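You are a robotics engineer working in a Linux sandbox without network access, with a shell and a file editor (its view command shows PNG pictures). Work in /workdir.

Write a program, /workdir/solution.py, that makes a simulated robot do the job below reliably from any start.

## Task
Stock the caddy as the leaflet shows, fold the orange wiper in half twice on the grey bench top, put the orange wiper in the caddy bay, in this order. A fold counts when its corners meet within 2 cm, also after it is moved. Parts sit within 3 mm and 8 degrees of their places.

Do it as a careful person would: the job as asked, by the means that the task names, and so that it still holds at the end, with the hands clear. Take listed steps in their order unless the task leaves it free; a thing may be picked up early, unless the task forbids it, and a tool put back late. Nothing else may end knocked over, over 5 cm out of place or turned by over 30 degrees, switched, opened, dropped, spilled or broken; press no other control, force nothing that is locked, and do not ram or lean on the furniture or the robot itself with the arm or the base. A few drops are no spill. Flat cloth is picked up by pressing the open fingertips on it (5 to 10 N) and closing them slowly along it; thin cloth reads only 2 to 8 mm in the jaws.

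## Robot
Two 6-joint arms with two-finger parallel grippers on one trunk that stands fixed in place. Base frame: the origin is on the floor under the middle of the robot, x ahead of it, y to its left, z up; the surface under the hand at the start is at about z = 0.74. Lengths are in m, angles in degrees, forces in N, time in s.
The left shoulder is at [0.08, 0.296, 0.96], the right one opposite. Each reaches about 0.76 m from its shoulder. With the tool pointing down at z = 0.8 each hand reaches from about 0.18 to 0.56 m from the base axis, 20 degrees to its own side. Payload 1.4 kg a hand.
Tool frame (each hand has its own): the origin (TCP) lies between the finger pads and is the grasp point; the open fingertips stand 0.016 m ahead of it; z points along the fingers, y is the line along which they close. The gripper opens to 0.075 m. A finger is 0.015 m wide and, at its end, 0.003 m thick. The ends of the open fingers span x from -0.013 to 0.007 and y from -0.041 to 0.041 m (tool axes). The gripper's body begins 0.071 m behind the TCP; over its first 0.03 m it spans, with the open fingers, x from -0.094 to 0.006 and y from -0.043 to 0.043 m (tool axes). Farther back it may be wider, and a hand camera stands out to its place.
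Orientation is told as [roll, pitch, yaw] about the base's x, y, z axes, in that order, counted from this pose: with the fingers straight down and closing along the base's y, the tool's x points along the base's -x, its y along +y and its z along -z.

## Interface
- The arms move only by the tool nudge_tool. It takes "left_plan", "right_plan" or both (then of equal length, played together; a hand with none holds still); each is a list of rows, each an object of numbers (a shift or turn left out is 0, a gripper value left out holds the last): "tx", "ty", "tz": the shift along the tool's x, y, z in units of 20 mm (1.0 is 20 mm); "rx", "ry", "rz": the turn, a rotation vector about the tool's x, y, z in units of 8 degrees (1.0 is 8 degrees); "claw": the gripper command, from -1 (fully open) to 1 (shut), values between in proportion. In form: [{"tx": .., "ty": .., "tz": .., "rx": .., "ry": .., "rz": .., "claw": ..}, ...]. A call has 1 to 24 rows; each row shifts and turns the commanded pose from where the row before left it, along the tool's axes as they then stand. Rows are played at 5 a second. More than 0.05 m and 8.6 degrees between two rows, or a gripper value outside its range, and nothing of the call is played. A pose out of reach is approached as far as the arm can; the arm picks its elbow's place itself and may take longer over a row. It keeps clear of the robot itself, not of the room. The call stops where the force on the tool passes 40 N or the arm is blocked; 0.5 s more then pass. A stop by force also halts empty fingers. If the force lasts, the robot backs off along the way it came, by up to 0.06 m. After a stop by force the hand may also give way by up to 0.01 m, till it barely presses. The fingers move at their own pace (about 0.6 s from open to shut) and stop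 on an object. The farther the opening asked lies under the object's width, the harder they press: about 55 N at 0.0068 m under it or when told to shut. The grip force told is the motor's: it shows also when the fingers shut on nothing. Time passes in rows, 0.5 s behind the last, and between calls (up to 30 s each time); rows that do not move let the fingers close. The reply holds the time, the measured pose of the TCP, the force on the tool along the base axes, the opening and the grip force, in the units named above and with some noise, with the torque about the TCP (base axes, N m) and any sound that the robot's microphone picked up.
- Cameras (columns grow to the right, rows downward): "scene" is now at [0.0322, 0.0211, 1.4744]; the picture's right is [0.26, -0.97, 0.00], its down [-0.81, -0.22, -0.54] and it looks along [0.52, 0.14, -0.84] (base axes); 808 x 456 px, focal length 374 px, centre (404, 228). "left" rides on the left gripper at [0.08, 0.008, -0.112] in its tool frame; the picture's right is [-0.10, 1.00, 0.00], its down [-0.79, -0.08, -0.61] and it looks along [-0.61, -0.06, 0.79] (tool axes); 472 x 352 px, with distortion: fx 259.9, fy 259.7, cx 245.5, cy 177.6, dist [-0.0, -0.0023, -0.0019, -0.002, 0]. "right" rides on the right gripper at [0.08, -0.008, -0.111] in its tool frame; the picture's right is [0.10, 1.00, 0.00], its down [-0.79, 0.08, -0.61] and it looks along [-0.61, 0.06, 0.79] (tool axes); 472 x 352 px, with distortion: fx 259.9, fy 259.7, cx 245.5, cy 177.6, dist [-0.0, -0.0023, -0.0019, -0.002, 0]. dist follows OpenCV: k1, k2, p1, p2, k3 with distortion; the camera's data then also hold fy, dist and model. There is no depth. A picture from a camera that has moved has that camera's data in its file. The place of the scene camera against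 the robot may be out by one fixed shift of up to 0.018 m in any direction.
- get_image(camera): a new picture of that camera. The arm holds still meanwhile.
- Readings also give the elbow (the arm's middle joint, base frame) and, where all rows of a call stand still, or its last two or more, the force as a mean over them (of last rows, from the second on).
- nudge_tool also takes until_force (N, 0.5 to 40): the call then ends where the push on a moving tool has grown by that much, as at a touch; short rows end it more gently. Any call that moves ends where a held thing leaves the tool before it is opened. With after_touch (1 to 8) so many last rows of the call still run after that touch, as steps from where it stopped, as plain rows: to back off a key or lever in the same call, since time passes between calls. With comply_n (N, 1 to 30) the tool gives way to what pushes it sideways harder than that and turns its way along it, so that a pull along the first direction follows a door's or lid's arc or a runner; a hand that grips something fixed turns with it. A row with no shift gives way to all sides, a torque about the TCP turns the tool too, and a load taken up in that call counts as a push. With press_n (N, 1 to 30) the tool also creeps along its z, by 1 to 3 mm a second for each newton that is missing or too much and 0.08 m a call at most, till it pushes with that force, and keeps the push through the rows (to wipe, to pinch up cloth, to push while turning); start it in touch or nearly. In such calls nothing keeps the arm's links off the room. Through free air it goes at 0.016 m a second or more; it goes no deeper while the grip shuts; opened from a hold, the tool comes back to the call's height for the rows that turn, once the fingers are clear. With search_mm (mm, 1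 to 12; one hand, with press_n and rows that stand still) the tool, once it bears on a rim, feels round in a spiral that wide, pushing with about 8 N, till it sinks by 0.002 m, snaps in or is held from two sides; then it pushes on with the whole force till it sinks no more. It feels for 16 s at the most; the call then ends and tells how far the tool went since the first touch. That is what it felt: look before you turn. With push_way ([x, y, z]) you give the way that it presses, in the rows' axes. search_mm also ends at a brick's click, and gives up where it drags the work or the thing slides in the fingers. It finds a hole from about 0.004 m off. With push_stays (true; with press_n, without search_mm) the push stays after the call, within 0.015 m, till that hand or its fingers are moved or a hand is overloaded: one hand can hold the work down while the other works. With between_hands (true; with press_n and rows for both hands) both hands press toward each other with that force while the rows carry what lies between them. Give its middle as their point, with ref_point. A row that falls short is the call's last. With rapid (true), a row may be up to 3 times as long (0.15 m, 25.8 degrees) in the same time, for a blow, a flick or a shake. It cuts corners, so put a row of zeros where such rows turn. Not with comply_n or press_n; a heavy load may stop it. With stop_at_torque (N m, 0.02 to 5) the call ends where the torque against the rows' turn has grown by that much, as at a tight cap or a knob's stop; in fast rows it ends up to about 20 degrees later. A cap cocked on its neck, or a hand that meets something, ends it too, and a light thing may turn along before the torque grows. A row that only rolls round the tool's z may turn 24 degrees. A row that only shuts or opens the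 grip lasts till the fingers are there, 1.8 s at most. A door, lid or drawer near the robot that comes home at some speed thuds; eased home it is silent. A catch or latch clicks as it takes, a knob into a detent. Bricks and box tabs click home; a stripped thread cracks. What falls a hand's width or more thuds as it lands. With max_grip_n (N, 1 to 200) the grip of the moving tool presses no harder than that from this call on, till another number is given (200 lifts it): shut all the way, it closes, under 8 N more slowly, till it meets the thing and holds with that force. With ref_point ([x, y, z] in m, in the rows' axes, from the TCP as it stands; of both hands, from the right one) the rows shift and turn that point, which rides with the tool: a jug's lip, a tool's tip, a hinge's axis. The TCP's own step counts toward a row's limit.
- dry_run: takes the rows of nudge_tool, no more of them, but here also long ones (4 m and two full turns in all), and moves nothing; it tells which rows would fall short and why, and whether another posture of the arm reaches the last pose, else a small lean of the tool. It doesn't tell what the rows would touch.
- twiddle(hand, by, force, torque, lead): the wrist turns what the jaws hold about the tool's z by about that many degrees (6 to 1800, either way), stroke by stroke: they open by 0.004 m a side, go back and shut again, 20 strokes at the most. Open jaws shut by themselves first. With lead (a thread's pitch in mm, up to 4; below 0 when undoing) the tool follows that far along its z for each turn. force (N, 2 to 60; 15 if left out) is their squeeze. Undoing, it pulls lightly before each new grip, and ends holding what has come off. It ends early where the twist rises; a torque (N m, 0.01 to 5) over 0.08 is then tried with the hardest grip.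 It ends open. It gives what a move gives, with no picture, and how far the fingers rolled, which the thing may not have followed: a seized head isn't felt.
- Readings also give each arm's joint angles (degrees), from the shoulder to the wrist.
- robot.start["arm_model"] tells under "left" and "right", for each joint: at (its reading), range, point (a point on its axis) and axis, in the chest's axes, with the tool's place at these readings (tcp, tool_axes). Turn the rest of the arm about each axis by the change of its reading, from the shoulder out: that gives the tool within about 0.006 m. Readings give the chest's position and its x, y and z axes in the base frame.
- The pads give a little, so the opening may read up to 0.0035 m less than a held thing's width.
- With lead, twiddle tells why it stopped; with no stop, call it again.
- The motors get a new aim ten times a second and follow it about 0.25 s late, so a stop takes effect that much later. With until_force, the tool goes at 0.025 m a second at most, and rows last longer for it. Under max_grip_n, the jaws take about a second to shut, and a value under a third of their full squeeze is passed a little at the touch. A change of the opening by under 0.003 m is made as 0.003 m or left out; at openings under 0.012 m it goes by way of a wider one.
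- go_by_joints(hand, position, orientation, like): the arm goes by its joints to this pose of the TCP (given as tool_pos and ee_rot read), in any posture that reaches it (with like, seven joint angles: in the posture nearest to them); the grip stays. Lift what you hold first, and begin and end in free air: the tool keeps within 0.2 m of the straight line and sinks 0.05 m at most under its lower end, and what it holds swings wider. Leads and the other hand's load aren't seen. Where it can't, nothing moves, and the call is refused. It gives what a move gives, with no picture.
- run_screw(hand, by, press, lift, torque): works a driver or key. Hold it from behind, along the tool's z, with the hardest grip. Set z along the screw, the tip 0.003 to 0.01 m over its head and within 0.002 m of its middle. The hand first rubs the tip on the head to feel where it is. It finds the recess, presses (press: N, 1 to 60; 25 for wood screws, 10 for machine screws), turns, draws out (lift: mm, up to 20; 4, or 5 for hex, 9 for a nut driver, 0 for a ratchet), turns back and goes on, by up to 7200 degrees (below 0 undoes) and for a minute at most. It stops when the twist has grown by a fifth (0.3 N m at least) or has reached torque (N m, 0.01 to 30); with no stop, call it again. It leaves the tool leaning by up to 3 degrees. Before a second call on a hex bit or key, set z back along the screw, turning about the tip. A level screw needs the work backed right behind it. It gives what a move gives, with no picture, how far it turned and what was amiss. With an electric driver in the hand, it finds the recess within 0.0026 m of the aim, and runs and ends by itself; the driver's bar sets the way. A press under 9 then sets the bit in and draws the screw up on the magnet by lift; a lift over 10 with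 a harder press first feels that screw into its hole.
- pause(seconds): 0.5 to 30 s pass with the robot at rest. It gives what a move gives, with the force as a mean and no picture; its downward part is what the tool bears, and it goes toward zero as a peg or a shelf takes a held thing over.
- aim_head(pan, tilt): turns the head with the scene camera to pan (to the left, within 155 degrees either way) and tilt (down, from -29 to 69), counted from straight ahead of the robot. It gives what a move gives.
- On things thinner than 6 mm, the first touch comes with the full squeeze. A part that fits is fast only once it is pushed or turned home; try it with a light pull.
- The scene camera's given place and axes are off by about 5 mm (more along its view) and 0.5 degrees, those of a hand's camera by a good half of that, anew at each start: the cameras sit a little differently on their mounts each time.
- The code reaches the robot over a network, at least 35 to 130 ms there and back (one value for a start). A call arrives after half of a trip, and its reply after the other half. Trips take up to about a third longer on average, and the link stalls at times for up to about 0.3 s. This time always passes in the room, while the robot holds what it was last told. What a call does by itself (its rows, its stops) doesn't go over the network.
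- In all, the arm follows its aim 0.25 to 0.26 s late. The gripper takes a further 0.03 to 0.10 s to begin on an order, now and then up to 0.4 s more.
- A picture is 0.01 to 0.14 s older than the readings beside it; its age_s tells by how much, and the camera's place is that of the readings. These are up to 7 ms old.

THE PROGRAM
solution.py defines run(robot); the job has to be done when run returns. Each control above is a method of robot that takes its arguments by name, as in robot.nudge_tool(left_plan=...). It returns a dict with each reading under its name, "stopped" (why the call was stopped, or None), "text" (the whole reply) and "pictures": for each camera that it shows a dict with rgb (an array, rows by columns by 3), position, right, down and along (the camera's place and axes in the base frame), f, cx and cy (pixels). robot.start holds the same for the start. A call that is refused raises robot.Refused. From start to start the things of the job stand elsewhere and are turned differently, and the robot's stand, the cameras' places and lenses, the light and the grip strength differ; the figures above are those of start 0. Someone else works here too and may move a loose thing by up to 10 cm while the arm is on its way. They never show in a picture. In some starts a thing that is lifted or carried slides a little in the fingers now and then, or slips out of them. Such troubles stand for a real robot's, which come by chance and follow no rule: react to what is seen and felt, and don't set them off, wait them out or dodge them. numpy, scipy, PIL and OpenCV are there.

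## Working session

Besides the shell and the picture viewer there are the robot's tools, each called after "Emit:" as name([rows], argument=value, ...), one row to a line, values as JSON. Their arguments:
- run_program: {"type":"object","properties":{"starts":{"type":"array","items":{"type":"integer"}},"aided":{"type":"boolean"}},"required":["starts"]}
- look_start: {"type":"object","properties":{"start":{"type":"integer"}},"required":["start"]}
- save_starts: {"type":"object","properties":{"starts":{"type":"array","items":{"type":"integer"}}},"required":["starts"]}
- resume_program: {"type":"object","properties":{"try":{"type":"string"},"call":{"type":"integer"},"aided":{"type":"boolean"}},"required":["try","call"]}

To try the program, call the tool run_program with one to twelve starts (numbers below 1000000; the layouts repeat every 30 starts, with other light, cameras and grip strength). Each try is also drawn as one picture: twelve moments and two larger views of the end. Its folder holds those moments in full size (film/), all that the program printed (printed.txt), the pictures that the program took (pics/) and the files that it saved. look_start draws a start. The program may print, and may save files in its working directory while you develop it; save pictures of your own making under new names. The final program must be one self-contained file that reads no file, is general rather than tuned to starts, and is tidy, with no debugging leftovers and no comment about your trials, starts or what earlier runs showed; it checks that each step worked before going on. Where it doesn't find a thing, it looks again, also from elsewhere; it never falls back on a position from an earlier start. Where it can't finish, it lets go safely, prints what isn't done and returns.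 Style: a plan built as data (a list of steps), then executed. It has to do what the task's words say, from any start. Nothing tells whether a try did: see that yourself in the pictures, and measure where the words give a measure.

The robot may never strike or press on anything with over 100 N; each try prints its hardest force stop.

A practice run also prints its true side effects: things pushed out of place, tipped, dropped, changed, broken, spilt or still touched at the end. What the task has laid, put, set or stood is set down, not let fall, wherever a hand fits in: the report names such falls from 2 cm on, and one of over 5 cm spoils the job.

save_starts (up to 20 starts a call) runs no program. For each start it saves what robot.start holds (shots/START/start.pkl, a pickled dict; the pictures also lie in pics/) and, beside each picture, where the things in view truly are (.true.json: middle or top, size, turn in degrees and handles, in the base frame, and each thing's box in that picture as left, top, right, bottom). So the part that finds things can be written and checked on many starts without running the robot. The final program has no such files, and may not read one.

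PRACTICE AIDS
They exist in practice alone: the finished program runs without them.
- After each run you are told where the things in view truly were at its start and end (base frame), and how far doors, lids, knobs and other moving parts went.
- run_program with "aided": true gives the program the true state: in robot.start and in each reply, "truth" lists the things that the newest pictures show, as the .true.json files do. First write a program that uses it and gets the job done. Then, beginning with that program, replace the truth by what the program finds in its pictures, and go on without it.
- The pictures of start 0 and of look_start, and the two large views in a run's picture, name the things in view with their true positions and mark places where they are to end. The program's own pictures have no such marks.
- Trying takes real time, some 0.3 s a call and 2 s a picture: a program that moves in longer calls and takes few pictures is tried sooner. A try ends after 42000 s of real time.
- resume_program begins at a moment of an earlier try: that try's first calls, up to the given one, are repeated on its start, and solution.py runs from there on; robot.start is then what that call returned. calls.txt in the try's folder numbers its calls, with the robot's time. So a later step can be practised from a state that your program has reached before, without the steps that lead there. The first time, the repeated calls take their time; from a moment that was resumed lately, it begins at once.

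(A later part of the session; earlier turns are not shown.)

```bash
cd /workdir/dev && cat src/40_room.py src/62_handling.py
```

```text
# ---------------------------------------------------------------- keeping clear

# Balls along an arm: shares of shoulder, elbow and the two wrist points, and the radius.
ARM_BALLS = np.array([(0, 1 - s, s, 0, 0.045) for s in np.linspace(0, 1.06, 6)] + [(0, 0, 0.3, 0.7, 0.042)])
WRIST_MOTOR = 0.055, 0.03
TRUNK = (-0.3, -0.44, 0.825), (0.16, 0.44, 0.94)
TWEAKS = np.array(list(product(range(-70, 71, 10), range(-70, 71, 10), (-30, 0, 30))), float)


def other(hand):
    return "left" if hand == "right" else "right"


def box_distance(points, low, high):
    outside = np.maximum(np.subtract(low, points), points - high)
    return np.linalg.norm(np.maximum(outside, 0), axis=-1) + np.minimum(outside.max(-1), 0)


def arm_balls(hand, points, axes, opening):
    """Middles and radii of balls that fill hand and arm at these tool points and axes."""
    balls = hand_balls(hand, opening)
    joints = arm_points(hand, solve_arm(hand, points, axes)[0])
    root, _, first, second = np.moveaxis(joints, -2, 0)
    motor = second + WRIST_MOTOR[0] * unit(np.cross(second - first, np.cross(UP, root - arm_root(hand))))
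    middles = [points[..., None, :] + balls[:, :3] @ np.swapaxes(axes, -1, -2), ARM_BALLS[:, :4] @ joints, motor[..., None, :]]
    return np.concatenate(middles, -2), np.r_[balls[:, 3], ARM_BALLS[:, 4], WRIST_MOTOR[1]]


def balls_at(hand, pose, opening=0.04):
    return arm_balls(hand, pose[:3, 3], pose[:3, :3], opening)


def balls_apart(balls, others):
    """The least gap between an arm in many postures and the other one, with the berth that the robot keeps."""
    (middles, radii), (other_middles, other_radii) = balls, others
    berth = np.select([radii > 0.04, radii > 0.025], [0.02, 0.008])
    gaps = (cdist(middles.reshape(-1, 3), other_middles) - other_radii - berth).min(1)
    return (gaps.reshape(middles.shape[:-1]) - radii - berth).min(-1)


@dataclass
class Room:
    """What stands on and around the bench."""

    caddy: np.ndarray
    front: float
    wall: float
    leaflet: tuple
    parts: dict = field(default_factory=dict)

    def distance(self, points, but=None):
        """How far points are from everything other than the bench top."""
        local = carry(np.linalg.inv(self.caddy), points)
        outer = box_distance(local, np.r_[-CADDY_HALF, 0], np.r_[CADDY_HALF, DECK_Z])
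        bay = box_distance(local - BAY_MIDDLE, (-BAY_HALF, -BAY_HALF, 0), (BAY_HALF, BAY_HALF, 2))
        gaps = [np.maximum(outer, -bay), self.wall - points[..., 1], box_distance(points, *self.leaflet),
                box_distance(points, *TRUNK)]
        return np.min(gaps + [part.distance(points) for kind, part in self.parts.items() if kind != but], 0)

    def clearance(self, balls, but=None):
        """The least gap that balls leave; the fingers' small ones may come down to the bench."""
        middles, radii = balls
        above = np.where(radii > 0.0075, middles[..., 2] - BENCH_Z, np.inf)
        return (np.minimum(self.distance(middles, but), above) - radii).min(-1)


def crowding(gaps, wanted):
    """A cost that is nothing at the wanted gap and steep toward no gap."""
    return 30 * (np.maximum(wanted - gaps, 0) / wanted) ** 2 + 300 * (gaps < 0.15 * wanted)


def plan_track(room, hand, wishes, others, opening, free_end, berth):
    """Poses that keep the wished fingertip places, turned as little as reach and clearance need.

    The first wish is where the hand is; others lists the other arm's balls at each wish.
    """
    turns = Rotation.from_rotvec(TWEAKS, degrees=True).as_matrix()
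    changes = cdist(TWEAKS, TWEAKS, "sqeuclidean") / 20**2
    sizes = (TWEAKS**2).sum(1) / 35**2
    total, layers = np.where(sizes > 0, np.inf, 0), []
    for wish, beside in zip(wishes[1:], others[1:]):
        axes = turns @ wish[:3, :3]
        points = tip_of(wish) - tip_in(axes)
        fits = in_reach(hand, points, axes, spare=0.012, room=6)
        costs = sizes + 2000 + 5000 * np.maximum(0.012 - solve_arm(hand, points, axes)[1], 0)
        if fits.any():
            balls = arm_balls(hand, points[fits], axes[fits], opening)
            costs[fits] = (sizes[fits] + crowding(room.clearance(balls), 0.02 + berth)
                           + crowding(balls_apart(balls, beside) - 0.01, 0.025 + 2 * berth))
        through = total[:, None] + changes
        layers.append((through.argmin(0), points, axes))
        total = through.min(0) + costs
    choice, track = total.argmin() if free_end else sizes.argmin(), []
    dbg('track', hand, len(wishes), round(total[choice], 1))  #dbg
    for before, points, axes in reversed(layers):
        track.insert(0, pose_of(points[choice], axes[choice]))
        choice = before[choice]
    return track


def plan_tracks(rig, room, wishes, free_end, jaws, berth):
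    """Tracks for one hand or both through equally many wished poses."""
    count = len(next(iter(wishes.values())))
    tracks = {hand: [arm.pose] + list(wishes.get(hand, [arm.pose] * count)) for hand, arm in rig.arms.items()}
    for hand in wishes:
        beside = [balls_at(other(hand), pose) for pose in tracks[other(hand)]]
        widest = max(rig.arms[hand].opening, jaws.get(hand, 0))
        tracks[hand][1:] = plan_track(room, hand, tracks[hand], beside, widest, free_end, berth)
    return {hand: tracks[hand][1:] for hand in wishes}


def follow(rig, room, wishes, free_end=True, **options):
    """Take hands through wished poses; where the robot refuses a posture, go on with a wider berth."""
    for berth in (0.0, 0.015, 0.03):
        tracks = plan_tracks(rig, room, wishes, free_end, options.get("jaws", {}), berth)
        stopped = rig.move(tracks, **options)
        if stopped != "out of reach":
            break
        done = np.argmin(sum(cdist([tip_of(pose) for pose in way], [tip_of(rig.arms[hand].pose)])
                             for hand, way in wishes.items()))
        wishes = {hand: way[done:] for hand, way in wishes.items()}
    if stopped or max(gap(rig.arms[hand].pose, track[-1])[0] for hand, track in tracks.items()) > 0.03:
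        raise Trouble(f"a move was cut short ({stopped or 'out of reach'})")


def heading_for(hand, pose):
    """The tool's heading if it were stood upright, counted from the way that its arm points."""
    x, z = pose[:3, 0], pose[:3, 2]
    radial = heading_of(pose[:3, 3] - arm_root(hand))
    return radial + wrapped(heading_of(-x - x[2] / (1 - z[2]) * (z - UP)) - radial)


def turning(hand, start, end, share):
    """Axes part of the way between two poses, going round by the side that the wrist allows."""
    first, last = heading_for(hand, start), heading_for(hand, end)
    untwisted = blend(start @ turn_about_z(first), end @ turn_about_z(last), share)
    return (untwisted @ turn_about_z(-first - share * (last - first)))[:3, :3]


def tip_in(axes):
    """The point between the fingertips' rear edges, at the height of their lowest point, from the TCP."""
    return axes @ (FINGER_END + [0.007, 0, 0]) - UP * 0.015 * np.maximum(axes[..., 2:, 0], 0)


def tip_of(pose):
    return pose[:3, 3] + tip_in(pose[:3, :3])


def at_tip(tip, axes):
    return pose_of(tip - tip_in(axes), axes)


def arch(hand, start, end, height, count=8):
    """Wished poses that rise to a height, cross over and come down."""
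    first, last = tip_of(start), tip_of(end)
    tops = [at_height(tip, max(tip[2], height)) for tip in (first, last)]
    shares = np.linspace(0, 1, count - 1)
    return [at_tip(tops[0] + share * (tops[1] - tops[0]), turning(hand, start, end, share)) for share in shares] + [end]


def travel(rig, room, goals, height=BENCH_Z + 0.13, **options):
    ways = {hand: arch(hand, rig.arms[hand].pose, goal, height) for hand, goal in goals.items()}
    follow(rig, room, ways, free_end=False, **options)


# ---------------------------------------------------------------- handling the wiper

PLEAT_OPENING, CLIP_DEPTH = 0.040, 0.046
PLY, SQUASH, EMPTY = 0.002, 0.0008, 0.0005


@dataclass
class Pinch:
    """A grip on flat cloth: the place between the open fingertips and the way from the first to the second.

    Without plies, both fingertips stand on the cloth and draw its top ply into a pleat. With plies, the
    first stands on the bench beyond a hem and pushes that many plies up against the second. draw is how
    the hand moves while it closes, so as not to pull at the rest of the cloth. facing, if given,
    tells which way round the hand has to stand.
    """

    place: np.ndarray
    way: np.ndarray
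    opening: float
    draw: np.ndarray
    plies: int = 0
    cost: float = 0.0
    facing: np.ndarray = None

    def moved(self, motion):
        turn = motion[:3, :3]
        return replace(self, place=carry(motion, self.place), way=turn @ self.way, draw=turn @ self.draw,
                       facing=None if self.facing is None else turn @ self.facing)


@dataclass
class Hold:
    """A pinch and the hand's heading and lean for it."""

    pinch: Pinch
    heading: float
    lean: float
    cost: float = 0.0

    @property
    def axes(self):
        return tool_axes(self.heading, self.lean)

    def pose(self, shut=0.0, steepest=0.24):
        """The hand's pose when it has shut by a share, rolled so that the first fingertip stays on the bench."""
        pinch, stack = self.pinch, self.pinch.plies * PLY
        roll = min((stack - SQUASH) / max(pinch.opening * (1 - shut), 0.001), steepest) if pinch.plies else 0
        axes = Rotation.from_rotvec(np.cross(pinch.way, UP) * roll).as_matrix() @ self.axes
        return at_tip(pinch.place + pinch.draw * shut + UP * max(stack - PLY, 0) / 2, axes)

    @property
    def resting(self):
        """The pose in which the shut hand sets the cloth down again."""
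        return self.pose(1, 0.08 if self.pinch.plies == 1 else 0.24)

    def moved(self, motion):
        return replace(self, pinch=self.pinch.moved(motion), heading=self.heading + heading_of(motion[:3, 0]))


def taking(start, turn, end):
    """The level motion that takes one point to another and turns about it."""
    return pose_of(end) @ turn_about_z(turn) @ pose_of(-start)


def tips(rig, hands=SIDE):
    return {hand: tip_of(rig.arms[hand].pose) for hand in hands}


def holds_for(room, hand, pinch):
    """The ways in which a hand can take a pinch, the cheapest first."""
    radial = heading_of(pinch.place - arm_root(hand))
    holds = [Hold(replace(pinch, facing=level(heading)), heading, lean,
                  pinch.cost + (lean / 25) ** 2 + (wrapped(heading - radial) / 70) ** 4)
             for heading in heading_of(pinch.way) + np.array([-90, 90]) for lean in range(-20, 56, 5)
             if pinch.facing is None or pinch.facing @ level(heading) > 0]
    poses = np.array([[hold.pose(), shifted(hold.pose(), 0.04 * UP), hold.resting] for hold in holds])
    points, axes = poses[..., :3, 3], poses[..., :3, :3]
    fits = in_reach(hand, points, axes, spare=0.015, room=7).all(1)
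    gaps = [room.clearance(arm_balls(hand, points[:, k], axes[:, k], opening))
            for k, opening in enumerate((pinch.opening, pinch.opening, 0))]
    crowded = crowding(np.min(gaps, 0), 0.015)
    return sorted((replace(hold, cost=hold.cost + more) for hold, fit, more in zip(holds, fits, crowded)
                   if fit and more < 100), key=lambda hold: hold.cost)


def choose_holds(room, pinches, motions=None):
    """The cheapest hold for each hand, out of several pinches, that keeps the arms apart.

    With motions, only pinches count that a hand can also undo after its motion.
    """
    options = {hand: [] for hand in pinches}
    for hand, pinch in ((hand, pinch) for hand, some in pinches.items() for pinch in some):
        for _, holds in groupby(sorted(holds_for(room, hand, pinch), key=lambda hold: hold.heading), lambda hold: hold.heading):
            holds = list(holds)
            later = holds_for(room, hand, holds[0].pinch.moved(motions[hand])) if motions else holds
            options[hand] += [replace(hold, cost=hold.cost + later[0].cost) for hold in holds if later]
    cheapest = [[(hold, balls_at(hand, hold.resting)) for hold in sorted(some, key=lambda hold: hold.cost)[:40]]
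                for hand, some in options.items()]
    best, least = None, 200
    for holds, balls in (zip(*each) for each in product(*cheapest)):
        cost = sum(hold.cost for hold in holds)
        if cost < least and len(holds) == 2:
            cost += crowding(balls_apart(*balls) - 0.015, 0.03)
        if cost < least:
            best, least = dict(zip(options, holds)), cost
    if best is None:
        raise Trouble("the hands cannot take the wiper where it lies")
    dbg('chosen', round(least, 1), [(round(h.heading), h.lean, h.pinch.place[:2]) for h in best.values()])  #dbg
    return best


def hover_over(rig, room, holds, height):
    travel(rig, room, {hand: shifted(hold.pose(), height * UP) for hand, hold in holds.items()},
           jaws={hand: hold.pinch.opening for hand, hold in holds.items()})


def touch_down(rig, poses, weights):
    """Bring fingertips straight down until they press with their weights; returns how far off they are."""
    rig.settle({hand: shifted(pose, 0.009 * UP) for hand, pose in poses.items()}, within=0.002, step=0.02)
    rig.press({hand: [shifted(pose, z * UP) for z in (0.006, 0.003, 0.001, 0, 0)] for hand, pose in poses.items()},
              {hand: [-share * weights[hand] * UP for share in (0, 0, 0, 0.5, 1)] for hand in poses})
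    misses = {hand: tips(rig)[hand] - tip_of(pose) for hand, pose in poses.items()}
    dbg('touch', {hand: (np.round(1e3 * misses[hand], 1), rig.arms[hand].force) for hand in poses})  #dbg
    return {hand: np.clip(miss, (-0.01, -0.01, -0.004), (0.01, 0.01, 0.03)) for hand, miss in misses.items()}


def lift_off(rig, weights, height=0.025):
    """Take the weights off the fingertips before they rise, so that they do not skid."""
    rises = (0, 0, 0, 0.002, 0.005, 0.01, height)
    rig.press({hand: [shifted(rig.arms[hand].pose, rise * UP) for rise in rises] for hand in weights},
              {hand: [-share * weight * UP for share in (0.6, 0.3, 0, 0, 0, 0, 0)] for hand, weight in weights.items()})


def close_on(rig, holds):
    """Press the fingertips on the cloth and close them along it; returns the holds as they came about."""
    weights = {hand: 4.0 if hold.pinch.plies else 7.0 for hand, hold in holds.items()}
    misses = touch_down(rig, {hand: hold.pose() for hand, hold in holds.items()}, weights)
    [rig.look(hand) for hand in holds]  #dbg
    for _ in range(3):
        count = int(max(rig.arms[hand].opening for hand in holds) / 0.0035) + 1
        openings = {hand: line(rig.arms[hand].opening, 0, count) for hand in holds}
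        ways = {hand: [shifted(hold.pose(1 - each / hold.pinch.opening), misses[hand]) for each in openings[hand]]
                for hand, hold in holds.items()}
        forces = {hand: [weights[hand] * (min(0.55, 30 * each) * unit(hold.pinch.draw) - UP) for each in openings[hand]]
                  for hand, hold in holds.items()}
        if not rig.press(ways, forces, openings, rest=2):
            break
    [rig.look(hand) for hand in holds]; dbg('closed', [rig.arms[hand].opening for hand in holds]); W('closed')  #dbg
    rig.shift(dict.fromkeys(holds, 0.025 * UP), step=0.013)
    if min(rig.arms[hand].opening for hand in holds) < EMPTY:
        raise Trouble("the fingers did not catch the wiper")
    return {hand: hold.moved(pose_of(at_height(misses[hand], 0))) for hand, hold in holds.items()}


def set_down(rig, holds, weight=1.0):
    """Set held cloth down and let it spring flat: the inner fingers stay while the outer ones draw away."""
    weights = dict.fromkeys(holds, weight)
    touch_down(rig, {hand: hold.resting for hand, hold in holds.items()}, weights)
    [rig.look(hand) for hand in holds]; FE('placed')  #dbg
    openings = {hand: line(0.003, hold.pinch.opening, 9) for hand, hold in holds.items()}
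    ways = {hand: [shifted(rig.arms[hand].pose, -(hold.pinch.way + UP * abs(hold.resting[2, 1])) * each / 2)
                   for each in openings[hand]] for hand, hold in holds.items()}
    rig.press(ways, {hand: [-weight * UP] * 9 for hand in holds}, openings, rest=2)
    [rig.look(hand) for hand in holds]; FE('opened')  #dbg
    lift_off(rig, weights, 0.04)


def lead_wiper(rig, room, tracks, ends, shares=None, step=0.025, **options):
    """Lead fingertips along equally long lists of points while the hands turn toward end axes."""
    wishes = {}
    for hand, track in tracks.items():
        start = rig.arms[hand].pose
        end = at_tip(track[-1], ends[hand])
        shares = line(0, 1, len(track)) if shares is None else shares
        wishes[hand] = [at_tip(point, turning(hand, start, end, share)) for point, share in zip(track, shares)]
    follow(rig, room, wishes, step=step, **options)
    if any(rig.arms[hand].opening < EMPTY for hand in tracks):
        raise Trouble("the wiper slipped out of the fingers")


def line(start, end, count):
    return np.linspace(start, end, count + 1)[1:]


def carry_wiper(rig, room, tops, axes):
    """Lift the held cloth and bring the fingertips to their tops, turning it on the way."""
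    starts = tips(rig, tops)
    first, last = (np.mean(list(each.values()), 0) for each in (starts, tops))
    shares = line(0, 1, 10)
    late, early = np.clip(1.6 * shares - 0.6, 0, 1), np.minimum(2 * shares, 1)
    across, up = (late, early) if last[2] > first[2] + 0.05 else (shares, shares**3)
    middles = first + (last - first) * np.c_[across, across, up]
    tracks = {}
    for hand in tops:
        out, goal = starts[hand] - first, tops[hand] - last
        turns = heading_of(out) + wrapped(heading_of(goal) - heading_of(out)) * across
        spans = line(np.linalg.norm(out[:2]), np.linalg.norm(goal[:2]), len(shares))
        tracks[hand] = middles + level(turns) * spans[:, None] + shares[:, None] * goal[2] * UP
    lead_wiper(rig, room, tracks, axes, across, step=0.03, rest=3)


def stretch(rig, longest):
    """Move the right hand away from the left until the cloth is taut; returns how far apart they are."""
    left, right = rig.arms["left"], rig.arms["right"]
    way = unit(np.subtract(*tips(rig).values()))
    for _ in range(12):
        span = np.linalg.norm(np.subtract(*tips(rig).values()))
        dbg('span', round(span, 4), round((right.force - left.force) @ way, 1))  #dbg
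        if (right.force - left.force) @ way > 3.5 or span > longest:
            break
        rig.shift({"right": -0.015 * way}, step=0.008, rest=2)
    return span


def park(rig, room, hands=SIDE):
    travel(rig, room, {hand: park_pose(hand) for hand in hands})




def let_go(rig, room):
    """Bring held cloth down to the bench, open the hands and take them out of the way."""
    holding = {hand: tip for hand, tip in tips(rig).items() if EMPTY < rig.arms[hand].opening < 0.012 and tip[2] > WIPER_Z + 0.035}
    with suppress(Trouble):
        if holding:
            lead_wiper(rig, room, {hand: line(tip, at_height(tip, WIPER_Z + 0.02), 4) for hand, tip in holding.items()},
                       {hand: rig.arms[hand].pose[:3, :3] for hand in holding})
    rig.shift(dict.fromkeys(SIDE, 0.003 * UP), jaws=dict.fromkeys(SIDE, PLEAT_OPENING), rest=2)
    park(rig, room)
```

```bash
cd /workdir/dev && cat src/64_spreading.py src/66_folding.py c28.py dbg.py
```

```text
# ---------------------------------------------------------------- spreading the wiper out

SIDE_GAP = 0.04


def working_corner(room):
    """Where the near left corner of the wiper is to lie: beside the caddy, in reach of both hands."""
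    return np.array([max(room.front + 0.025, 0.25), min(room.caddy[1, 3] - CADDY_HALF[1] - SIDE_GAP, 0), WIPER_Z])


def pleats_near(room, outline, corner):
    """For each direction the pleat nearest to a corner that has both fingertips on the cloth."""
    point = outline.points[corner.index]
    places = Chart(point - 0.1, point + 0.1, 0.002).points(WIPER_Z).reshape(-1, 3)
    places[:, 0] = np.maximum(places[:, 0], room.front + 0.03)
    pinches = []
    for way in level(heading_of(corner.ways.sum(0)) + np.arange(-75, 90, 30)):
        draw = way * PLEAT_OPENING / 2
        inside = np.minimum(*(WIPER_CHART.read(outline.depth, places + side * draw) for side in (-1, 1)))
        costs = np.linalg.norm(places - point, axis=1) + 5 * np.maximum(0.011 - inside, 0)
        pinches.append(Pinch(places[costs.argmin()], way, PLEAT_OPENING, draw, cost=costs.min() / 0.01))
    return pinches


def confirm_cloth(rig, holds):
    """Check from above that the cloth still lies under the fingertips."""
    for hand, hold in holds.items():
        depth = Outline(rig.look(hand), hold.pinch.place).depth
        if WIPER_CHART.read(depth, [hold.pinch.place])[0] <= 0:
            raise Trouble("the wiper is not where it was")


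def trail(ends, way, length):
    """Fingertip tracks along a way that lay hanging cloth of this length out behind their ends."""
    stations = [(length + 0.035, length + 0.015), (length - 0.01, length - 0.02)]
    stations += [(1.1 * up - 0.016, up) for up in line(length - 0.02, 0.015, 5)]
    return {hand: [end - back * way + up * UP for back, up in stations] for hand, end in ends.items()}


def lay_out(rig, room, holds, way, length):
    """Lay hanging cloth out by drawing it along a way until the hands can set it down in these holds."""
    tracks = trail({hand: tip_of(hold.resting) for hand, hold in holds.items()}, way, length)
    axes = {hand: hold.resting[:3, :3] for hand, hold in holds.items()}
    carry_wiper(rig, room, {hand: track[0] for hand, track in tracks.items()}, axes)
    rig.look('scene'); W('hanging')  #dbg
    lead_wiper(rig, room, {hand: track[1:] for hand, track in tracks.items()}, axes)
    set_down(rig, holds)


def holds_onto(room, holds, ends, turn):
    """Holds that set cloth down at end points, turned as nearly by an angle as the hands can."""
    return choose_holds(room, {
        hand: [replace(hold.pinch.moved(taking(hold.pinch.place + hold.pinch.draw, turn + more, ends[hand])),
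                       cost=(more / 15) ** 2) for more in (0, -20, 20, -45, 45, -90, 90)] for hand, hold in holds.items()})


def pleat_corners(rig, room, holds):
    hover_over(rig, room, holds, 0.04)
    confirm_cloth(rig, holds)
    return close_on(rig, holds)


def drop_along(rig, room, ends, axes, way, length):
    """Draw hanging cloth out along a way and let go of it just over the bench."""
    tracks = trail(ends, way, length)
    carry_wiper(rig, room, {hand: track[0] for hand, track in tracks.items()}, axes)
    rig.look('scene'); W('hanging')  #dbg
    lead_wiper(rig, room, {hand: track[1:] for hand, track in tracks.items()}, axes)
    let_go(rig, room)


def tip_cost(room, corner):
    """How little a tip of the outline promises to be one of the cloth's own corners."""
    return (corner.blunt / 0.01 + min(abs(corner.angle - 90), abs(corner.angle - 45) + 15) / 20
            + 0.03 / corner.lengths.min() + 5 * (corner.point[0] < room.front))


def draw_out(rig, room, outline, chance):
    """Lift the cloth by one tip and lay it out lengthwise, which brings other corners to light."""
    corner = min(outline.corners, key=lambda each: tip_cost(room, each) + chance())
    pleat_corners(rig, room, choose_holds(room, {"right": pleats_near(room, outline, corner)}))
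    drop_along(rig, room, {"right": working_corner(room) + [0.1, -0.04, 0]}, {"right": tool_axes(20, 20)}, level(90), 0.36)


def pair_cost(room, outline, left, right):
    """How little two tips promise to be the ends of one hem, with the cloth beyond it."""
    span = right.point - left.point
    count = (right.index - left.index) % len(outline.points)
    rims = np.split(np.roll(outline.points, -left.index, 0) - left.point, [count])
    bulges = [np.abs(np.cross(rim, unit(span))[:, 2]).max() for rim in rims]
    length = np.linalg.norm(span)
    hem = min(bulges) / 0.015 + abs(length - WIPER_SIDE) / 0.02 + 2 * (bulges[0] > bulges[1])
    return min(hem, 8 + (0.4 - length) / 0.03) + tip_cost(room, left) + tip_cost(room, right)


def shake_out(rig, room, outline, chance):
    """Lift the cloth by two tips and lay it out; the corners that hung free then lie nearest."""
    pairs = sorted(permutations(outline.corners, 2), key=lambda pair: pair_cost(room, outline, *pair) + chance())
    for left, right in pairs:
        span = right.point - left.point
        turn = wrapped(-90 - heading_of(span))
        if np.linalg.norm(span) > 0.18 and abs(turn) < 110 and np.linalg.norm((left.point - arm_root("left"))[:2]) < 0.7:
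            dbg('pair', left.point[:2], right.point[:2], round(pair_cost(room, outline, left, right), 1), round(turn))  #dbg
            with suppress(Trouble):
                holds = choose_holds(room, {"left": pleats_near(room, outline, left), "right": pleats_near(room, outline, right)})
                break
    else:
        return draw_out(rig, room, outline, chance)
    holds = pleat_corners(rig, room, holds)
    span = np.linalg.norm(np.subtract(*tips(rig).values()))
    start = working_corner(room) + [0.015, -0.02, 0]
    if pair_cost(room, outline, left, right) < 2.5 and outline.area > 0.06:
        ends = {"left": start + [0.02, 0, 0], "right": start + [0.02, -span, 0]}
        lay_out(rig, room, holds_onto(room, holds, ends, turn), level(180), 0.255)
        return park(rig, room)
    top = start + 0.33 * UP
    axes = {hand: tool_axes(heading_of(top - arm_root(hand)) / 2, 30) for hand in SIDE}
    carry_wiper(rig, room, {"left": top, "right": top - (span - 0.005) * level(90)}, axes)
    span = stretch(rig, 0.37)
    drop_along(rig, room, {"left": start + [0.24, 0, 0], "right": start + [0.24, 0.004 - span, 0]}, axes, level(0), 0.27)
# ---------------------------------------------------------------- folding the wiper

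HALF_SIDE = WIPER_SIDE / 2
CLIP_INSET = 0.014
# Where a held corner passes: how far ahead of the crease, and how high.
HANGING = 0.245, 0.315
DRAWING = (0.24, 0.28), (0.21, 0.25), (0.17, 0.22), (0.11, 0.20), (0.05, 0.20)
TURNING = (0.015, 0.178), (-0.016, 0.15), (-0.016, 0.135), (0.02, 0.115), (0.06, 0.085), (0.10, 0.05)
LANDING = (0.125, 0.03), (HALF_SIDE, 0.014)


@dataclass
class Hem:
    """An edge of the wiper: for each hand a corner, and there the ways along the edge and into the cloth."""

    corners: dict
    ways: dict

    @classmethod
    def straight(cls, corners, inward):
        along = unit(at_height(corners["right"] - corners["left"], 0))
        inward = unit(inward - along * (inward @ along))
        return cls(corners, {hand: np.array([along * side, inward]) for hand, side in SIDE.items()})

    @property
    def middle(self):
        return np.mean(list(self.corners.values()), 0)

    @property
    def inward(self):
        return unit(sum(ways[1] for ways in self.ways.values()))

    def onto(self, hem, hand):
        """The motion that takes one of this hem's corners onto that of another hem."""
        turn = heading_of(hem.ways[hand][1]) - heading_of(self.ways[hand][1])
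        return taking(self.corners[hand], turn, hem.corners[hand])

    def clip(self, hand, plies):
        """The pinch that takes all plies of the hem next to a corner."""
        along, inward = self.ways[hand]
        draw = inward * (CLIP_DEPTH + 0.013) / 2
        return Pinch(self.corners[hand] + CLIP_INSET * along + CLIP_DEPTH * inward - draw, inward, CLIP_DEPTH + 0.013, draw, plies)

    def seen_in(self, views, within):
        """The hem with those corners that pictures show, and the hands whose corners these are."""
        corners, ways, shown = dict(self.corners), dict(self.ways), []
        for hand, expected in self.ways.items():
            seen = corners_seen(views, corners[hand], expected.sum(0), within)
            if seen:
                turn = heading_of(sum(unit(corner.ways.sum(0)) for corner in seen)) - heading_of(expected.sum(0))
                corners[hand] = np.median([corner.point for corner in seen], 0)
                ways[hand] = carry(turn_about_z(turn), expected)
                shown.append(hand)
        dbg('hem', corners, shown)  #dbg
        return Hem(corners, ways), shown

    def target_in(self, views, within):
        """The hem as pictures show it, straight and of its usual length; a hidden corner goes by the other."""
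        seen, shown = self.seen_in(views, within)
        if not shown:
            raise Trouble("the corners to fold onto are not seen")
        along = unit(seen.corners["right"] - seen.corners["left"]) if shown[1:] else seen.ways[shown[0]][0] * SIDE[shown[0]]
        half = along * np.linalg.norm(self.corners["right"] - self.corners["left"]) / 2
        middle = np.mean([seen.corners[hand] + SIDE[hand] * half for hand in shown], 0)
        return Hem.straight({hand: middle - side * half for hand, side in SIDE.items()}, self.inward)


@dataclass
class HeldHem:
    """A hem as it lay when the hands took it, and their holds."""

    hem: Hem
    holds: dict

    def holds_at(self, room, goal, by=np.zeros(3)):
        """The holds that set the hem down on a goal."""
        return choose_holds(room, {hand: [hold.pinch.moved(pose_of(by) @ self.hem.onto(goal, hand))]
                                   for hand, hold in self.holds.items()})

    def track(self, goal, stations):
        """Fingertip places that take the corners through stations of a fold onto a goal."""
        tracks = {}
        for hand, hold in self.holds.items():
            aside, inset = self.hem.ways[hand] @ (hold.pinch.place + hold.pinch.draw - self.hem.corners[hand])
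            tracks[hand] = [goal.corners[hand] + (aside, HALF_SIDE - ahead) @ goal.ways[hand] + up * UP
                            + inset * unit(max(0.1 - up, 0) * goal.inward - max(up - 0.03, 0) * UP) for ahead, up in stations]
        return tracks


def take_hem(rig, room, hem, plies, goal):
    """Take a hem at both corners in a way that lets the hands set it down on a goal."""
    holds = choose_holds(room, {hand: [hem.clip(hand, plies)] for hand in SIDE},
                         {hand: hem.onto(goal, hand) for hand in SIDE})
    hover_over(rig, room, holds, 0.05)
    seen, shown = hem.seen_in(rig.look_round(), 0.02)
    if len(shown) < 2:
        raise Trouble("a corner of the wiper is not where it was")
    return HeldHem(seen, close_on(rig, {hand: hold.moved(pose_of(seen.corners[hand] - hem.corners[hand]))
                                        for hand, hold in holds.items()}))


def fold_in_half(rig, room, hem, plies, goal):
    """Lift the cloth by a hem, draw its lower half onto the bench up to a goal and lay the hem on it."""
    held = take_hem(rig, room, hem, plies, goal)
    axes = {hand: hold.resting[:3, :3] for hand, hold in held.holds_at(room, goal).items()}
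    carry_wiper(rig, room, {hand: track[0] for hand, track in held.track(goal, [HANGING]).items()}, axes)
    rig.look('scene'); W('hanging')  #dbg
    lead_wiper(rig, room, held.track(goal, DRAWING), axes)
    goal = goal.target_in(rig.look_round(), 0.10)
    W('top')  #dbg
    lead_wiper(rig, room, held.track(goal, TURNING), axes)
    with suppress(Trouble):
        goal = goal.target_in(rig.look_round(), 0.04)
    holds = held.holds_at(room, goal, plies * PLY * UP)
    lead_wiper(rig, room, held.track(goal, LANDING), {hand: hold.resting[:3, :3] for hand, hold in holds.items()}, step=0.015)
    set_down(rig, holds)
    park(rig, room)
    return goal


def fold_first(rig, room, outline):
    """Lift the flat cloth by the middles of its side edges and lay it out doubled, its crease toward the caddy."""
    near, far = hem_toward(outline, 180), hem_toward(outline, 0)
    edges = {hand: np.array([near.corners[hand], far.corners[other(hand)]]) for hand in SIDE}
    crease = Hem.straight({hand: edge.mean(0) for hand, edge in edges.items()}, -near.inward)
    corner = working_corner(room) + [0.005, -0.02, PLY]
    goal = Hem.straight({"left": corner, "right": corner + WIPER_SIDE * level(0)}, level(-90))
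    motion = taking(crease.middle, wrapped(-90 - heading_of(crease.inward)), goal.middle)
    holds = choose_holds(room, {hand: [Pinch(crease.corners[hand] + 0.016 * along, inward, PLEAT_OPENING, np.zeros(3))]
                                for hand, (along, inward) in crease.ways.items()}, dict.fromkeys(SIDE, motion))
    hover_over(rig, room, holds, 0.08)
    for hand, edge in edges.items():
        view = rig.look(hand)
        seen = [corners_seen([view], end, outline.middle - end, 0.02) for end in edge]
        if all(seen):
            off = (seen[0][0].point + seen[1][0].point) / 2 - edge.mean(0)
            dbg('off', hand, off)  #dbg
            holds[hand] = holds[hand].moved(pose_of(off))
    holds = close_on(rig, holds)
    lay_out(rig, room, choose_holds(room, {hand: [hold.pinch.moved(motion)] for hand, hold in holds.items()}), level(90), 0.135)


def hem_toward(outline, heading):
    """The side of a four-cornered outline that faces a heading, for hands that come from there."""
    return Hem.straight({hand: outline.frame[(outline.frame @ level(heading - 45 * side)).argmax()] for hand, side in SIDE.items()},
                        -level(heading))


def fold_second(rig, room, outline):
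    corner = working_corner(room) + [0, -0.02, 0]
    corner[0] = max(corner[0] + 0.025, 0.31)
    goal = Hem.straight({"left": corner, "right": corner - HALF_SIDE * level(90)}, level(0))
    fold_in_half(rig, room, hem_toward(outline, 180), 2, goal)
def run(robot):
    rig,caddy=dev_setup(robot); room=dev_room(caddy)
    rng=np.random.default_rng(0); 
    for n in range(7):
        o=survey(rig,f'cycle{n}')
        if o.area>0.075 and o.misfit(WIPER_SIDE,WIPER_SIDE)<0.01: break
        try: (shake_out if o.area>0.028 else draw_out)(rig,room,o,lambda: rng.uniform(0,0.3*n))
        except Trouble as e: dbg('TROUBLE',e); let_go(rig,room)
    else: return
    fold_first(rig,room,o); park(rig,room); o=survey(rig,'strip'); o.misfit(WIPER_SIDE,HALF_SIDE)
    fold_second(rig,room,o); o=survey(rig,'square'); o.misfit(HALF_SIDE,HALF_SIDE)
# ---- dev only
import pickle as _pk, time as _time, os as _os
np.set_printoptions(precision=4, suppress=True, linewidth=200)
class _D: n=0; t0=_time.time(); truth={}; calls=0; time=0; on=True; last=None; tag=''
def dbg(*a):
    if _D.on: print(f'[{_time.time()-_D.t0:.0f}s c{_D.calls} t{_D.time}]',*a,file=open('log.txt','a'))
    else: print(*a)
def dbg_move(rig,hand,reply,options):
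    arm=rig.arms[hand]
    print(f'c{_D.calls} t{reply["time"]}',hand,'at',arm.point,'off',np.round((arm.read[:3,3]-pose_at(hand,arm.aim)[:3,3])*1e3,1),np.round(arm.angles-arm.aim,2),'F',arm.force,'open',arm.opening,options,reply['stopped'],
          [l for l in reply['text'].split('\n') if not l.startswith(('left_','right_','time:','chest','head pan')) and 'joints allow' not in l],file=open('moves.txt','a'))
def dbg_view(rig,camera,view):
    d=dict(vars(view)); d['rgb']=np.clip(np.round(view.rgb),0,255).astype(np.uint8)
    view.n=_D.n
    _pk.dump(dict(view=d,cam=camera,truth=_D.truth,calls=_D.calls),open(f'v{_D.n:03d}_{camera}.pkl','wb')); _D.n+=1
def dbg_save(name,**k):
    if _D.on: _pk.dump(k,open(f's{_D.n:03d}_{name}.pkl','wb'))
def dbg_img(name,im):
    if _D.on: cv2.imwrite(f'i{_D.n:03d}_{name}.png',np.clip(im,0,255).astype(np.uint8)[...,::-1])
class Rec:
    def __init__(s,r):
        s._r=r; s.start=r.start; s.Refused=r.Refused; s._t(r.start)
    def _t(s,rep):
        _D.last=rep; _D.time=rep.get('time',_D.time)
        _D.truth={**_D.truth,**{t['name']:t for t in rep.get('truth') or []}}
    def __getattr__(s,n):
        def f(**k):
            rep=getattr(s._r,n)(**k); _D.calls+=1; s._t(rep); return rep
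        return f
def load_view(f):
    d=_pk.load(open(f,'rb')); v=View.__new__(View); vars(v).update(d['view']); v.rgb=v.rgb.astype(np.float32); v.truth=d['truth']; v.cam=d['cam']; v.calls=d['calls']; return v
def start_sig(robot):
    p=robot.start['pictures']; return tuple(np.round(np.r_[p['scene']['position'],robot.start['head pan, tilt']],3).tolist())
def dev_setup(robot,park=True):
    rig=Rig(robot); sig=start_sig(robot) if 'left' in robot.start.get('pictures',{}) else None
    if park:
        rig.swing({h:park_pose(h) for h in SIDE}); rig.take(robot.aim_head(pan=0,tilt=57))
    if sig in _CAL or (sig is None and _USE):
        c=_CAL[sig or _USE]
        for h,a in rig.arms.items(): a.errors,a.camera_error=map(np.array,c['arms'][h])
        rig.scene_error=np.array(c['scene']); caddy=np.array(c['caddy'])
    else:
        view=rig.look('scene'); seen=find_caddy(view)
        caddy=calibrate(rig,dev_room(seen))
        rig.scene_error=fit_scene_camera(view,caddy,seen)
    dbg_save('cal',sig=sig,caddy=caddy,arms={h:(a.errors,a.camera_error) for h,a in rig.arms.items()},scene=rig.scene_error)
    _D.caddy=caddy
    return rig,caddy
def mine(points): return np.array(points)
def W(tag=''):
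    if 'orange wiper' not in _D.truth: return
    w=_D.truth['orange wiper']; c=mine(w['own_corners']); dbg('wiper',tag,np.round(c,3).tolist(),w['lies_open'],w['top_z'],'sides',np.round(np.linalg.norm(c-np.roll(c,1,0),axis=1),3)); return c
def dev_room(caddy):
    cx,cy=caddy[:2,3]
    lx,ly=_D.truth['leaflet']['centre'][:2] if 'leaflet' in _D.truth else (cx+0.35,cy-0.08)
    return Room(caddy,cx-0.19,cy+0.385,((lx-0.1,ly-0.215,0.7),(cx+0.5,ly+0.215,1.02)),{**{k:Part(k,at_height(carry(caddy,k.socket),BAY_Z)) for k in KINDS},**{k.name:Part(k,at_height(_D.truth[k.name]['centre'],BENCH_Z)) for k in KINDS if k.name in _D.truth}})
def FE(tag):
    c=W(tag)
    if c is None: return
    d=lambda i,j:np.linalg.norm(c[i]-c[j]); dbg(tag,'fold1 err',np.round(min([d(0,1),d(2,3)],[d(0,3),d(1,2)],key=max),4),'all',round(max(d(i,j) for i in range(4) for j in range(i)),4))
def survey(rig,tag):
    o=Outline(rig.look('scene')); dbg('#',tag,round(o.area,4)); dbg('tips',[(np.round(c.point[:2],3).tolist(),round(c.angle),c.lengths.tolist(),round(float(c.blunt),3)) for c in o.corners]); FE('# '+tag); return o
```

```bash
cd /workdir/dev && cat src/20_view.py src/60_wiper.py; cat build.py L.sh S.sh
```

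```text
# ---------------------------------------------------------------- pictures


class View:
    """A picture without lens distortion, and the pose of its camera."""

    def __init__(self, picture):
        self.focal = np.array([picture["f"], picture.get("fy", picture["f"])])
        self.centre = np.array([picture["cx"], picture["cy"]])
        self.rgb = picture["rgb"].astype(np.float32)
        if "dist" in picture:
            matrix = np.r_[np.c_[np.diag(self.focal), self.centre], [UP]]
            maps = cv2.initUndistortRectifyMap(matrix, np.asarray(picture["dist"], float), None, matrix,
                                               self.rgb.shape[1::-1], cv2.CV_32FC1)
            self.rgb = cv2.remap(self.rgb, *maps, cv2.INTER_LINEAR, borderMode=cv2.BORDER_REPLICATE)
        axes = np.stack([picture["right"], picture["down"], picture["along"]], 1)
        self.given = self.pose = pose_of(picture["position"], Rotation.from_matrix(axes).as_matrix())
        self.read = self.slack = self.tool = self.opening = None
        self.arms_in_view = []

    @property
    def eye(self):
        return self.pose[:3, 3]

    @cached_property
    def smooth(self):
        return blurred(self.rgb, 0.7)

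    def project(self, points, pose=None):
        pose = self.pose if pose is None else pose
        local = (np.asarray(points) - pose[:3, 3]) @ pose[:3, :3]
        return local[..., :2] / np.maximum(local[..., 2:], 1e-3) * self.focal + self.centre

    def rays(self, pixels):
        flat = (np.asarray(pixels, float) - self.centre) / self.focal
        return unit(np.concatenate([flat, np.ones_like(flat[..., :1])], -1) @ self.pose[:3, :3].T)

    def on_plane(self, pixels, z):
        rays = self.rays(pixels)
        return self.eye + rays * (z - self.eye[2]) / np.minimum(rays[..., 2:], -1e-3)

    def inside(self, pixels, border=2):
        return ((pixels >= border) & (pixels < np.array(self.rgb.shape[1::-1]) - 1 - border)).all(-1)

    def hidden(self, points):
        """Which points an arm may hide, other than the one that carries the camera."""
        rays, hidden = unit(points - self.eye), np.zeros(points.shape[:-1], bool)
        for middles, radii in self.arms_in_view:
            ahead = rays @ (middles - self.eye).T
            aside = ((middles - self.eye) ** 2).sum(1) - ahead**2
            hidden |= ((aside < (1.3 * radii + 0.005) ** 2) & (ahead > 0)
                       & (ahead < np.linalg.norm(points - self.eye, axis=-1, keepdims=True))).any(-1)
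        return hidden

    def sample(self, pixels, image=None):
        image = self.rgb if image is None else image
        places = pixels.reshape(-1, pixels.shape[-2], 2).astype(np.float32)
        values = cv2.remap(image, places, None, cv2.INTER_LINEAR, borderMode=cv2.BORDER_REPLICATE)
        return values.reshape(pixels.shape[:-1] + image.shape[2:])


class Chart:
    """A level grid of cells; rows run along the base's x, columns along its y."""

    def __init__(self, low, high, cell):
        self.low, self.cell = np.array(low[:2], float), cell
        self.shape = tuple(np.ceil((np.array(high[:2]) - self.low) / cell).astype(int) + 1)

    def points(self, z):
        places = self.place(np.moveaxis(np.indices(self.shape), 0, -1))
        return np.concatenate([places, np.full(self.shape + (1,), z)], -1)

    def place(self, cells):
        return self.low + np.asarray(cells) * self.cell

    def cells(self, points):
        return (np.asarray(points)[..., :2] - self.low) / self.cell

    def read(self, values, points, outside=0.0):
        cells = np.moveaxis(self.cells(points), -1, 0)
        return ndimage.map_coordinates(values.astype(float), cells, order=1, cval=outside)


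def blurred(image, sigma):
    return cv2.GaussianBlur(image.astype(np.float32), (0, 0), sigma)


def tint(rgb):
    """Colour without brightness."""
    logs = np.log(np.asarray(rgb, np.float32) + 20)
    return logs - logs.mean(-1, keepdims=True)


def largest_patch(mask, within=True):
    """The patch of a mask that has most cells within another."""
    labels = ndimage.label(mask)[0]
    counts = np.bincount(labels[mask & within], minlength=1)
    return mask & (labels == counts.argmax())


def peaks(scores, places):
    """Where each row of scores is highest, between the evenly spaced places; how high; if inside."""
    best = np.clip(scores.argmax(1), 1, len(places) - 2)
    before, top, after = (scores[np.arange(len(best)), best + k] for k in (-1, 0, 1))
    share = np.clip((before - after) / np.minimum(2 * (before - 2 * top + after), -1e-6), -1, 1)
    return places[best] + share * (places[1] - places[0]), top, (top >= before) & (top >= after)


def image_normals(view, points, tangents, pose=None):
    """Pixels of points on a curve and the curve's unit normals in the picture."""
    pixels = view.project(points, pose)
    along = view.project(points + 1e-4 * tangents, pose) - pixels
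    return pixels, unit(np.stack([along[..., 1], -along[..., 0]], -1))


# ---------------------------------------------------------------- seeing the wiper

WIPER_SIDE = 0.292
WIPER_Z = BENCH_Z + 0.002
WIPER_CHART = Chart((0.10, -0.85), (0.90, 0.40), 0.001)


def wiper_cover(view):
    """For each pixel the share that the wiper takes up."""
    red, green, blue = np.moveaxis(view.smooth + 5, -1, 0)
    orange = (red > 2.0 * blue) & (red > 1.45 * green) & (green > 1.15 * blue)
    core = ndimage.binary_opening(orange, np.ones((4, 4)))
    if core.sum() < 250:
        raise Trouble("the wiper is not seen")
    warm = view.rgb[..., 0] - view.rgb[..., 2]
    usual = blurred(warm * core, 4) / np.maximum(blurred(core, 4), 1e-6)
    usual = np.where(ndimage.binary_dilation(core, iterations=12), usual, np.inf)
    return np.where(core, 1, np.clip(warm / np.maximum(usual, 0.5 * np.median(warm[core])), 0, 1)).astype(np.float32)


@dataclass
class Corner:
    """Where two straight stretches of an outline meet: their directions from there, their lengths."""

    point: np.ndarray
    ways: np.ndarray
    lengths: np.ndarray
    blunt: float
    index: int

    @property
    def angle(self):
        return np.degrees(np.arccos(self.ways[0] @ self.ways[1]))


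def line_through(points):
    """The middle and direction of the line that fits points, and their greatest distance from it."""
    offsets = points - points.mean(0)
    way = np.linalg.svd(offsets, full_matrices=False)[2][0]
    return points.mean(0), way * np.sign(way @ offsets[-1]), np.abs(np.cross(offsets, way)[:, 2]).max()


def crossing(a, a_way, b, b_way):
    return a + a_way * np.cross(b - a, b_way)[2] / np.cross(a_way, b_way)[2]


class Outline:
    """The wiper's outline as if it all lay at one height, counter-clockwise from above.

    With near, it is the outline of the piece that shows most around that point.
    """

    def __init__(self, view, near=None, z=WIPER_Z):
        pixels = view.project(WIPER_CHART.points(z))
        self.seen = view.inside(pixels, 0)
        if view.tool is not None:
            self.seen &= ~cover(view, view.pose, (view.tool, view.opening), grow=3)(pixels)
        mask = (view.sample(pixels, blurred(wiper_cover(view), 0.5)) > 0.5) & self.seen
        around = True if near is None else np.linalg.norm(WIPER_CHART.points(near[2]) - near, axis=-1) < 0.07
        self.mask = ndimage.binary_fill_holes(largest_patch(mask, around))
        if self.mask.sum() < 1000:
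            raise Trouble("the wiper is not on the bench")
        border = cv2.findContours(self.mask.astype(np.uint8), cv2.RETR_EXTERNAL, cv2.CHAIN_APPROX_NONE)[0][0]
        places = ndimage.gaussian_filter1d(WIPER_CHART.place(border[:, 0, ::-1]), 1.5, axis=0, mode="wrap")
        run = np.cumsum(np.linalg.norm(places - np.roll(places, 1, 0), axis=1))
        even = np.arange(0, run[-1], 0.001)
        self.points = np.c_[np.stack([np.interp(even, run, each) for each in places.T], 1), np.full(len(even), z)]
        self.sure = WIPER_CHART.read(ndimage.minimum_filter(self.seen, 7), self.points) > 0.5
        self.sure &= ~view.hidden(self.points)
        self.area = self.mask.sum() * WIPER_CHART.cell**2
        self.middle = at_height(WIPER_CHART.place(np.argwhere(self.mask).mean(0)), z)

    def farthest(self, heading):
        return self.points[(self.points @ level(heading)).argmax()]

    @cached_property
    def depth(self):
        return ndimage.distance_transform_edt(self.mask) * WIPER_CHART.cell

    @cached_property
    def corners(self):
        before, after = (unit(np.roll(self.points, shift, 0) - self.points) for shift in (20, -20))
        bend = np.degrees(np.arctan2(np.cross(-before, after)[:, 2], -(before * after).sum(1)))
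        corners = []
        for index in np.flatnonzero((bend == ndimage.maximum_filter1d(bend, 41, mode="wrap")) & (bend > 45)):
            sides = [(index + way * np.arange(8, 320)) % len(bend) for way in (1, -1)]
            if not all(self.sure[side[5:22]].all() for side in sides):
                continue
            lengths = [max(n for n in range(20, 313, 4) if n == 20 or line_through(self.points[side[:n]])[2] < 0.004)
                       for side in sides]
            (a, a_way, _), (b, b_way, _) = (line_through(self.points[side[:min(n, 50)]]) for side, n in zip(sides, lengths))
            point = crossing(a, a_way, b, b_way)
            corners.append(Corner(point, np.array([a_way, b_way]), (np.array(lengths) + 8) / 1000,
                                  np.linalg.norm(self.points - point, axis=1).min(), index))
        return corners

    @cached_property
    def frame(self):
        """The corners of the four straight lines that fit best, counter-clockwise."""
        corners = np.c_[cv2.boxPoints(cv2.minAreaRect(self.points[:, :2].astype(np.float32))), [self.middle[2]] * 4]
        corners = corners[np.argsort(heading_of(corners - self.middle))]
        for reach in (0.04, 0.015, 0.008):
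            lines = []
            for start, side in zip(corners, np.roll(corners, -1, 0) - corners):
                share = (self.points - start) @ side / (side @ side)
                near = (np.abs(share - 0.5) < 0.42) & (np.abs(np.cross(self.points - start, unit(side))[:, 2]) < reach)
                lines.append(line_through(self.points[near])[:2] if near.sum() > 20 else (start, unit(side)))
            corners = np.array([crossing(*lines[k - 1], *lines[k]) for k in range(4)])
        return corners

    def misfit(self, length, width):
        """By how much the outline departs from a rectangle of this size."""
        sides = np.roll(self.frame, -1, 0) - self.frame
        lengths = np.linalg.norm(sides, axis=1)
        outside = np.cross(self.points[:, None] - self.frame, unit(sides))[..., 2].max(1)
        skew = abs(unit(sides[0] - sides[2]) @ (sides[1] - sides[3])) / 2
        dbg('misfit', lengths, round(outside.max(), 4), round(outside.min(), 4), round(skew, 4))  #dbg
        return max(min(np.abs(lengths - np.roll([length, width] * 2, k)).max() for k in (0, 1)),
                   outside.max(), -outside.min() / 2, skew / 2)


def corners_seen(views, near, inward, within):
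    """The square corners that pictures show near a point, with the cloth on their inward side."""
    corners = []
    for view in views:
        with suppress(Trouble):
            found = [corner for corner in Outline(view, near).corners if np.linalg.norm(corner.point - near) < within
                     and abs(corner.angle - 90) < 20 and unit(corner.ways.sum(0)) @ unit(inward) > 0.8]
            dbg('seen', view.n, [(c.point[:2], round(c.angle), c.lengths, round(c.blunt, 3)) for c in found])  #dbg
            corners += found
    return corners


#!/usr/bin/env python3
"""build.py [exp.py|dev|final] [start to use when resuming] : solution.py from src/ (+ dbg + experiment); also lib.py for offline use"""
import sys,glob,os,re,pickle
import numpy as np
os.chdir(os.path.dirname(os.path.abspath(__file__)))
src=''.join(open(f).read() for f in sorted(glob.glob('src/*.py')))
cal=pickle.load(open('calcache.pkl','rb')) if os.path.exists('calcache.pkl') else {}
L=lambda a:np.round(a,6).tolist()
for f in sorted(glob.glob('../runs/*/s*_cal.pkl')):
    c=pickle.load(open(f,'rb'))
    if c.get('sig') and len(c['arms']['left'][0])==12: cal[c['sig']]=dict(start=int(f.split('/')[2].split('start')[1]),caddy=L(c['caddy']),scene=L(c['scene']),arms={h:(L(a),L(b)) for h,(a,b) in c['arms'].items()})
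pickle.dump(cal,open('calcache.pkl','wb'))
use=[s for s,c in cal.items() if len(sys.argv)>2 and c['start']==int(sys.argv[2])]
d=open('dbg.py').read()+f'\n_CAL={cal!r}\n_USE={use[0] if use else None}\n'
open('lib.py','w').write(src+'\n'+d+'\n_D.on=False\n')
if len(sys.argv)>1:
    if sys.argv[1]=='final':
        out=''.join(l for l in src.splitlines(True) if not l.rstrip().endswith('#dbg')).rstrip()+'\n'
    else:
        out=src+'\n'+d+'\n'+(open(sys.argv[1]).read() if sys.argv[1]!='dev' else '')+'\n_run=run\ndef run(robot):\n    try: _run(Rec(robot))\n    except Exception:\n        import traceback; dbg(traceback.format_exc()[-900:])\n'
    compile(out,'solution.py','exec'); open('../solution.py','w').write(out)
#!/bin/bash
# L.sh RUN [cols] [scale] [lo] [hi] [filter]
cd /workdir/dev; grep -v "] track .* [0-9]\{1,2\}\.[0-9]$" ../runs/$1/log.txt | grep -v "${X:-zzz}" | grep -v '^    ~\|^    \^' | sed 's/np.float64//g; s/array//g; s/\[[0-9]*s c/[c/' | cut -c1-${C:-230}; python3 mv.py $1 ${4:-0} ${5:-999} ${2:-5} ${3:-1} $6
#!/bin/bash
# S.sh N pattern [cols] [scale]: short logs of the last N runs, and one montage of their survey pictures
cd /workdir/dev; RS=$(ls ../runs | tail -$1)
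for R in $RS; do echo "== $R"; grep "$2\|Error\|TROUBLE\|Trouble" ../runs/$R/log.txt | sed 's/np.float64//g; s/array//g; s/\[\([0-9]*\)s c\([0-9]*\) t[0-9.]*\]/\2/' | cut -c1-${C:-170}; done
python3 sv.py ${3:-9} ${4:-0.55} $RS
```

```bash
cd /workdir/dev && cat > c29.py <<'EOF'
def run(robot):
    rig,caddy=dev_setup(robot,park=False); room=dev_room(caddy)
    o=survey(rig,'flat'); o.misfit(WIPER_SIDE,WIPER_SIDE)
    fold_first(rig,room,o); park(rig,room); o=survey(rig,'strip'); dbg('misfit',o.misfit(WIPER_SIDE,HALF_SIDE))
    fold_second(rig,room,o); o=survey(rig,'square'); dbg('misfit',o.misfit(HALF_SIDE,HALF_SIDE))
EOF
python3 build.py c29.py 25; ls ../runs | tail -5; tail -3 ../runs/063_start25/calls.txt | cut -c1-200; tail -20 ../runs/063_start5/log.txt | cut -c1-200
```

```text
062_start25
063_start10
063_start22
063_start25
063_start5
152 272.2 s get_image
153 274.4 s nudge_tool
154 280.3 s nudge_tool
[38s c21 t43.0] track left 9 0.6
[42s c23 t47.6] track left 9 0.0
[45s c25 t50.9] track left 9 0.0
[47s c26 t56.2] Traceback (most recent call last):
  File "solution.py", line 2016, in run
    try: _run(Rec(robot))
         ~~~~^^^^^^^^^^^^
  File "solution.py", line 2003, in run
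    rig,caddy=dev_setup(robot); room=dev_room(caddy)
              ~~~~~~~~~^^^^^^^
  File "solution.py", line 1979, in dev_setup
    caddy=calibrate(rig,dev_room(seen))
  File "solution.py", line 923, in calibrate
    for pose in deck_viewpoints(room, hand):
                ~~~~~~~~~~~~~~~^^^^^^^^^^^^
  File "solution.py", line 912, in deck_viewpoints
    chosen = [apart.sum(1).argmin()]
              ~~~~~~~~~~~~~~~~~~~^^
ValueError: attempt to get argmin of an empty sequence
```

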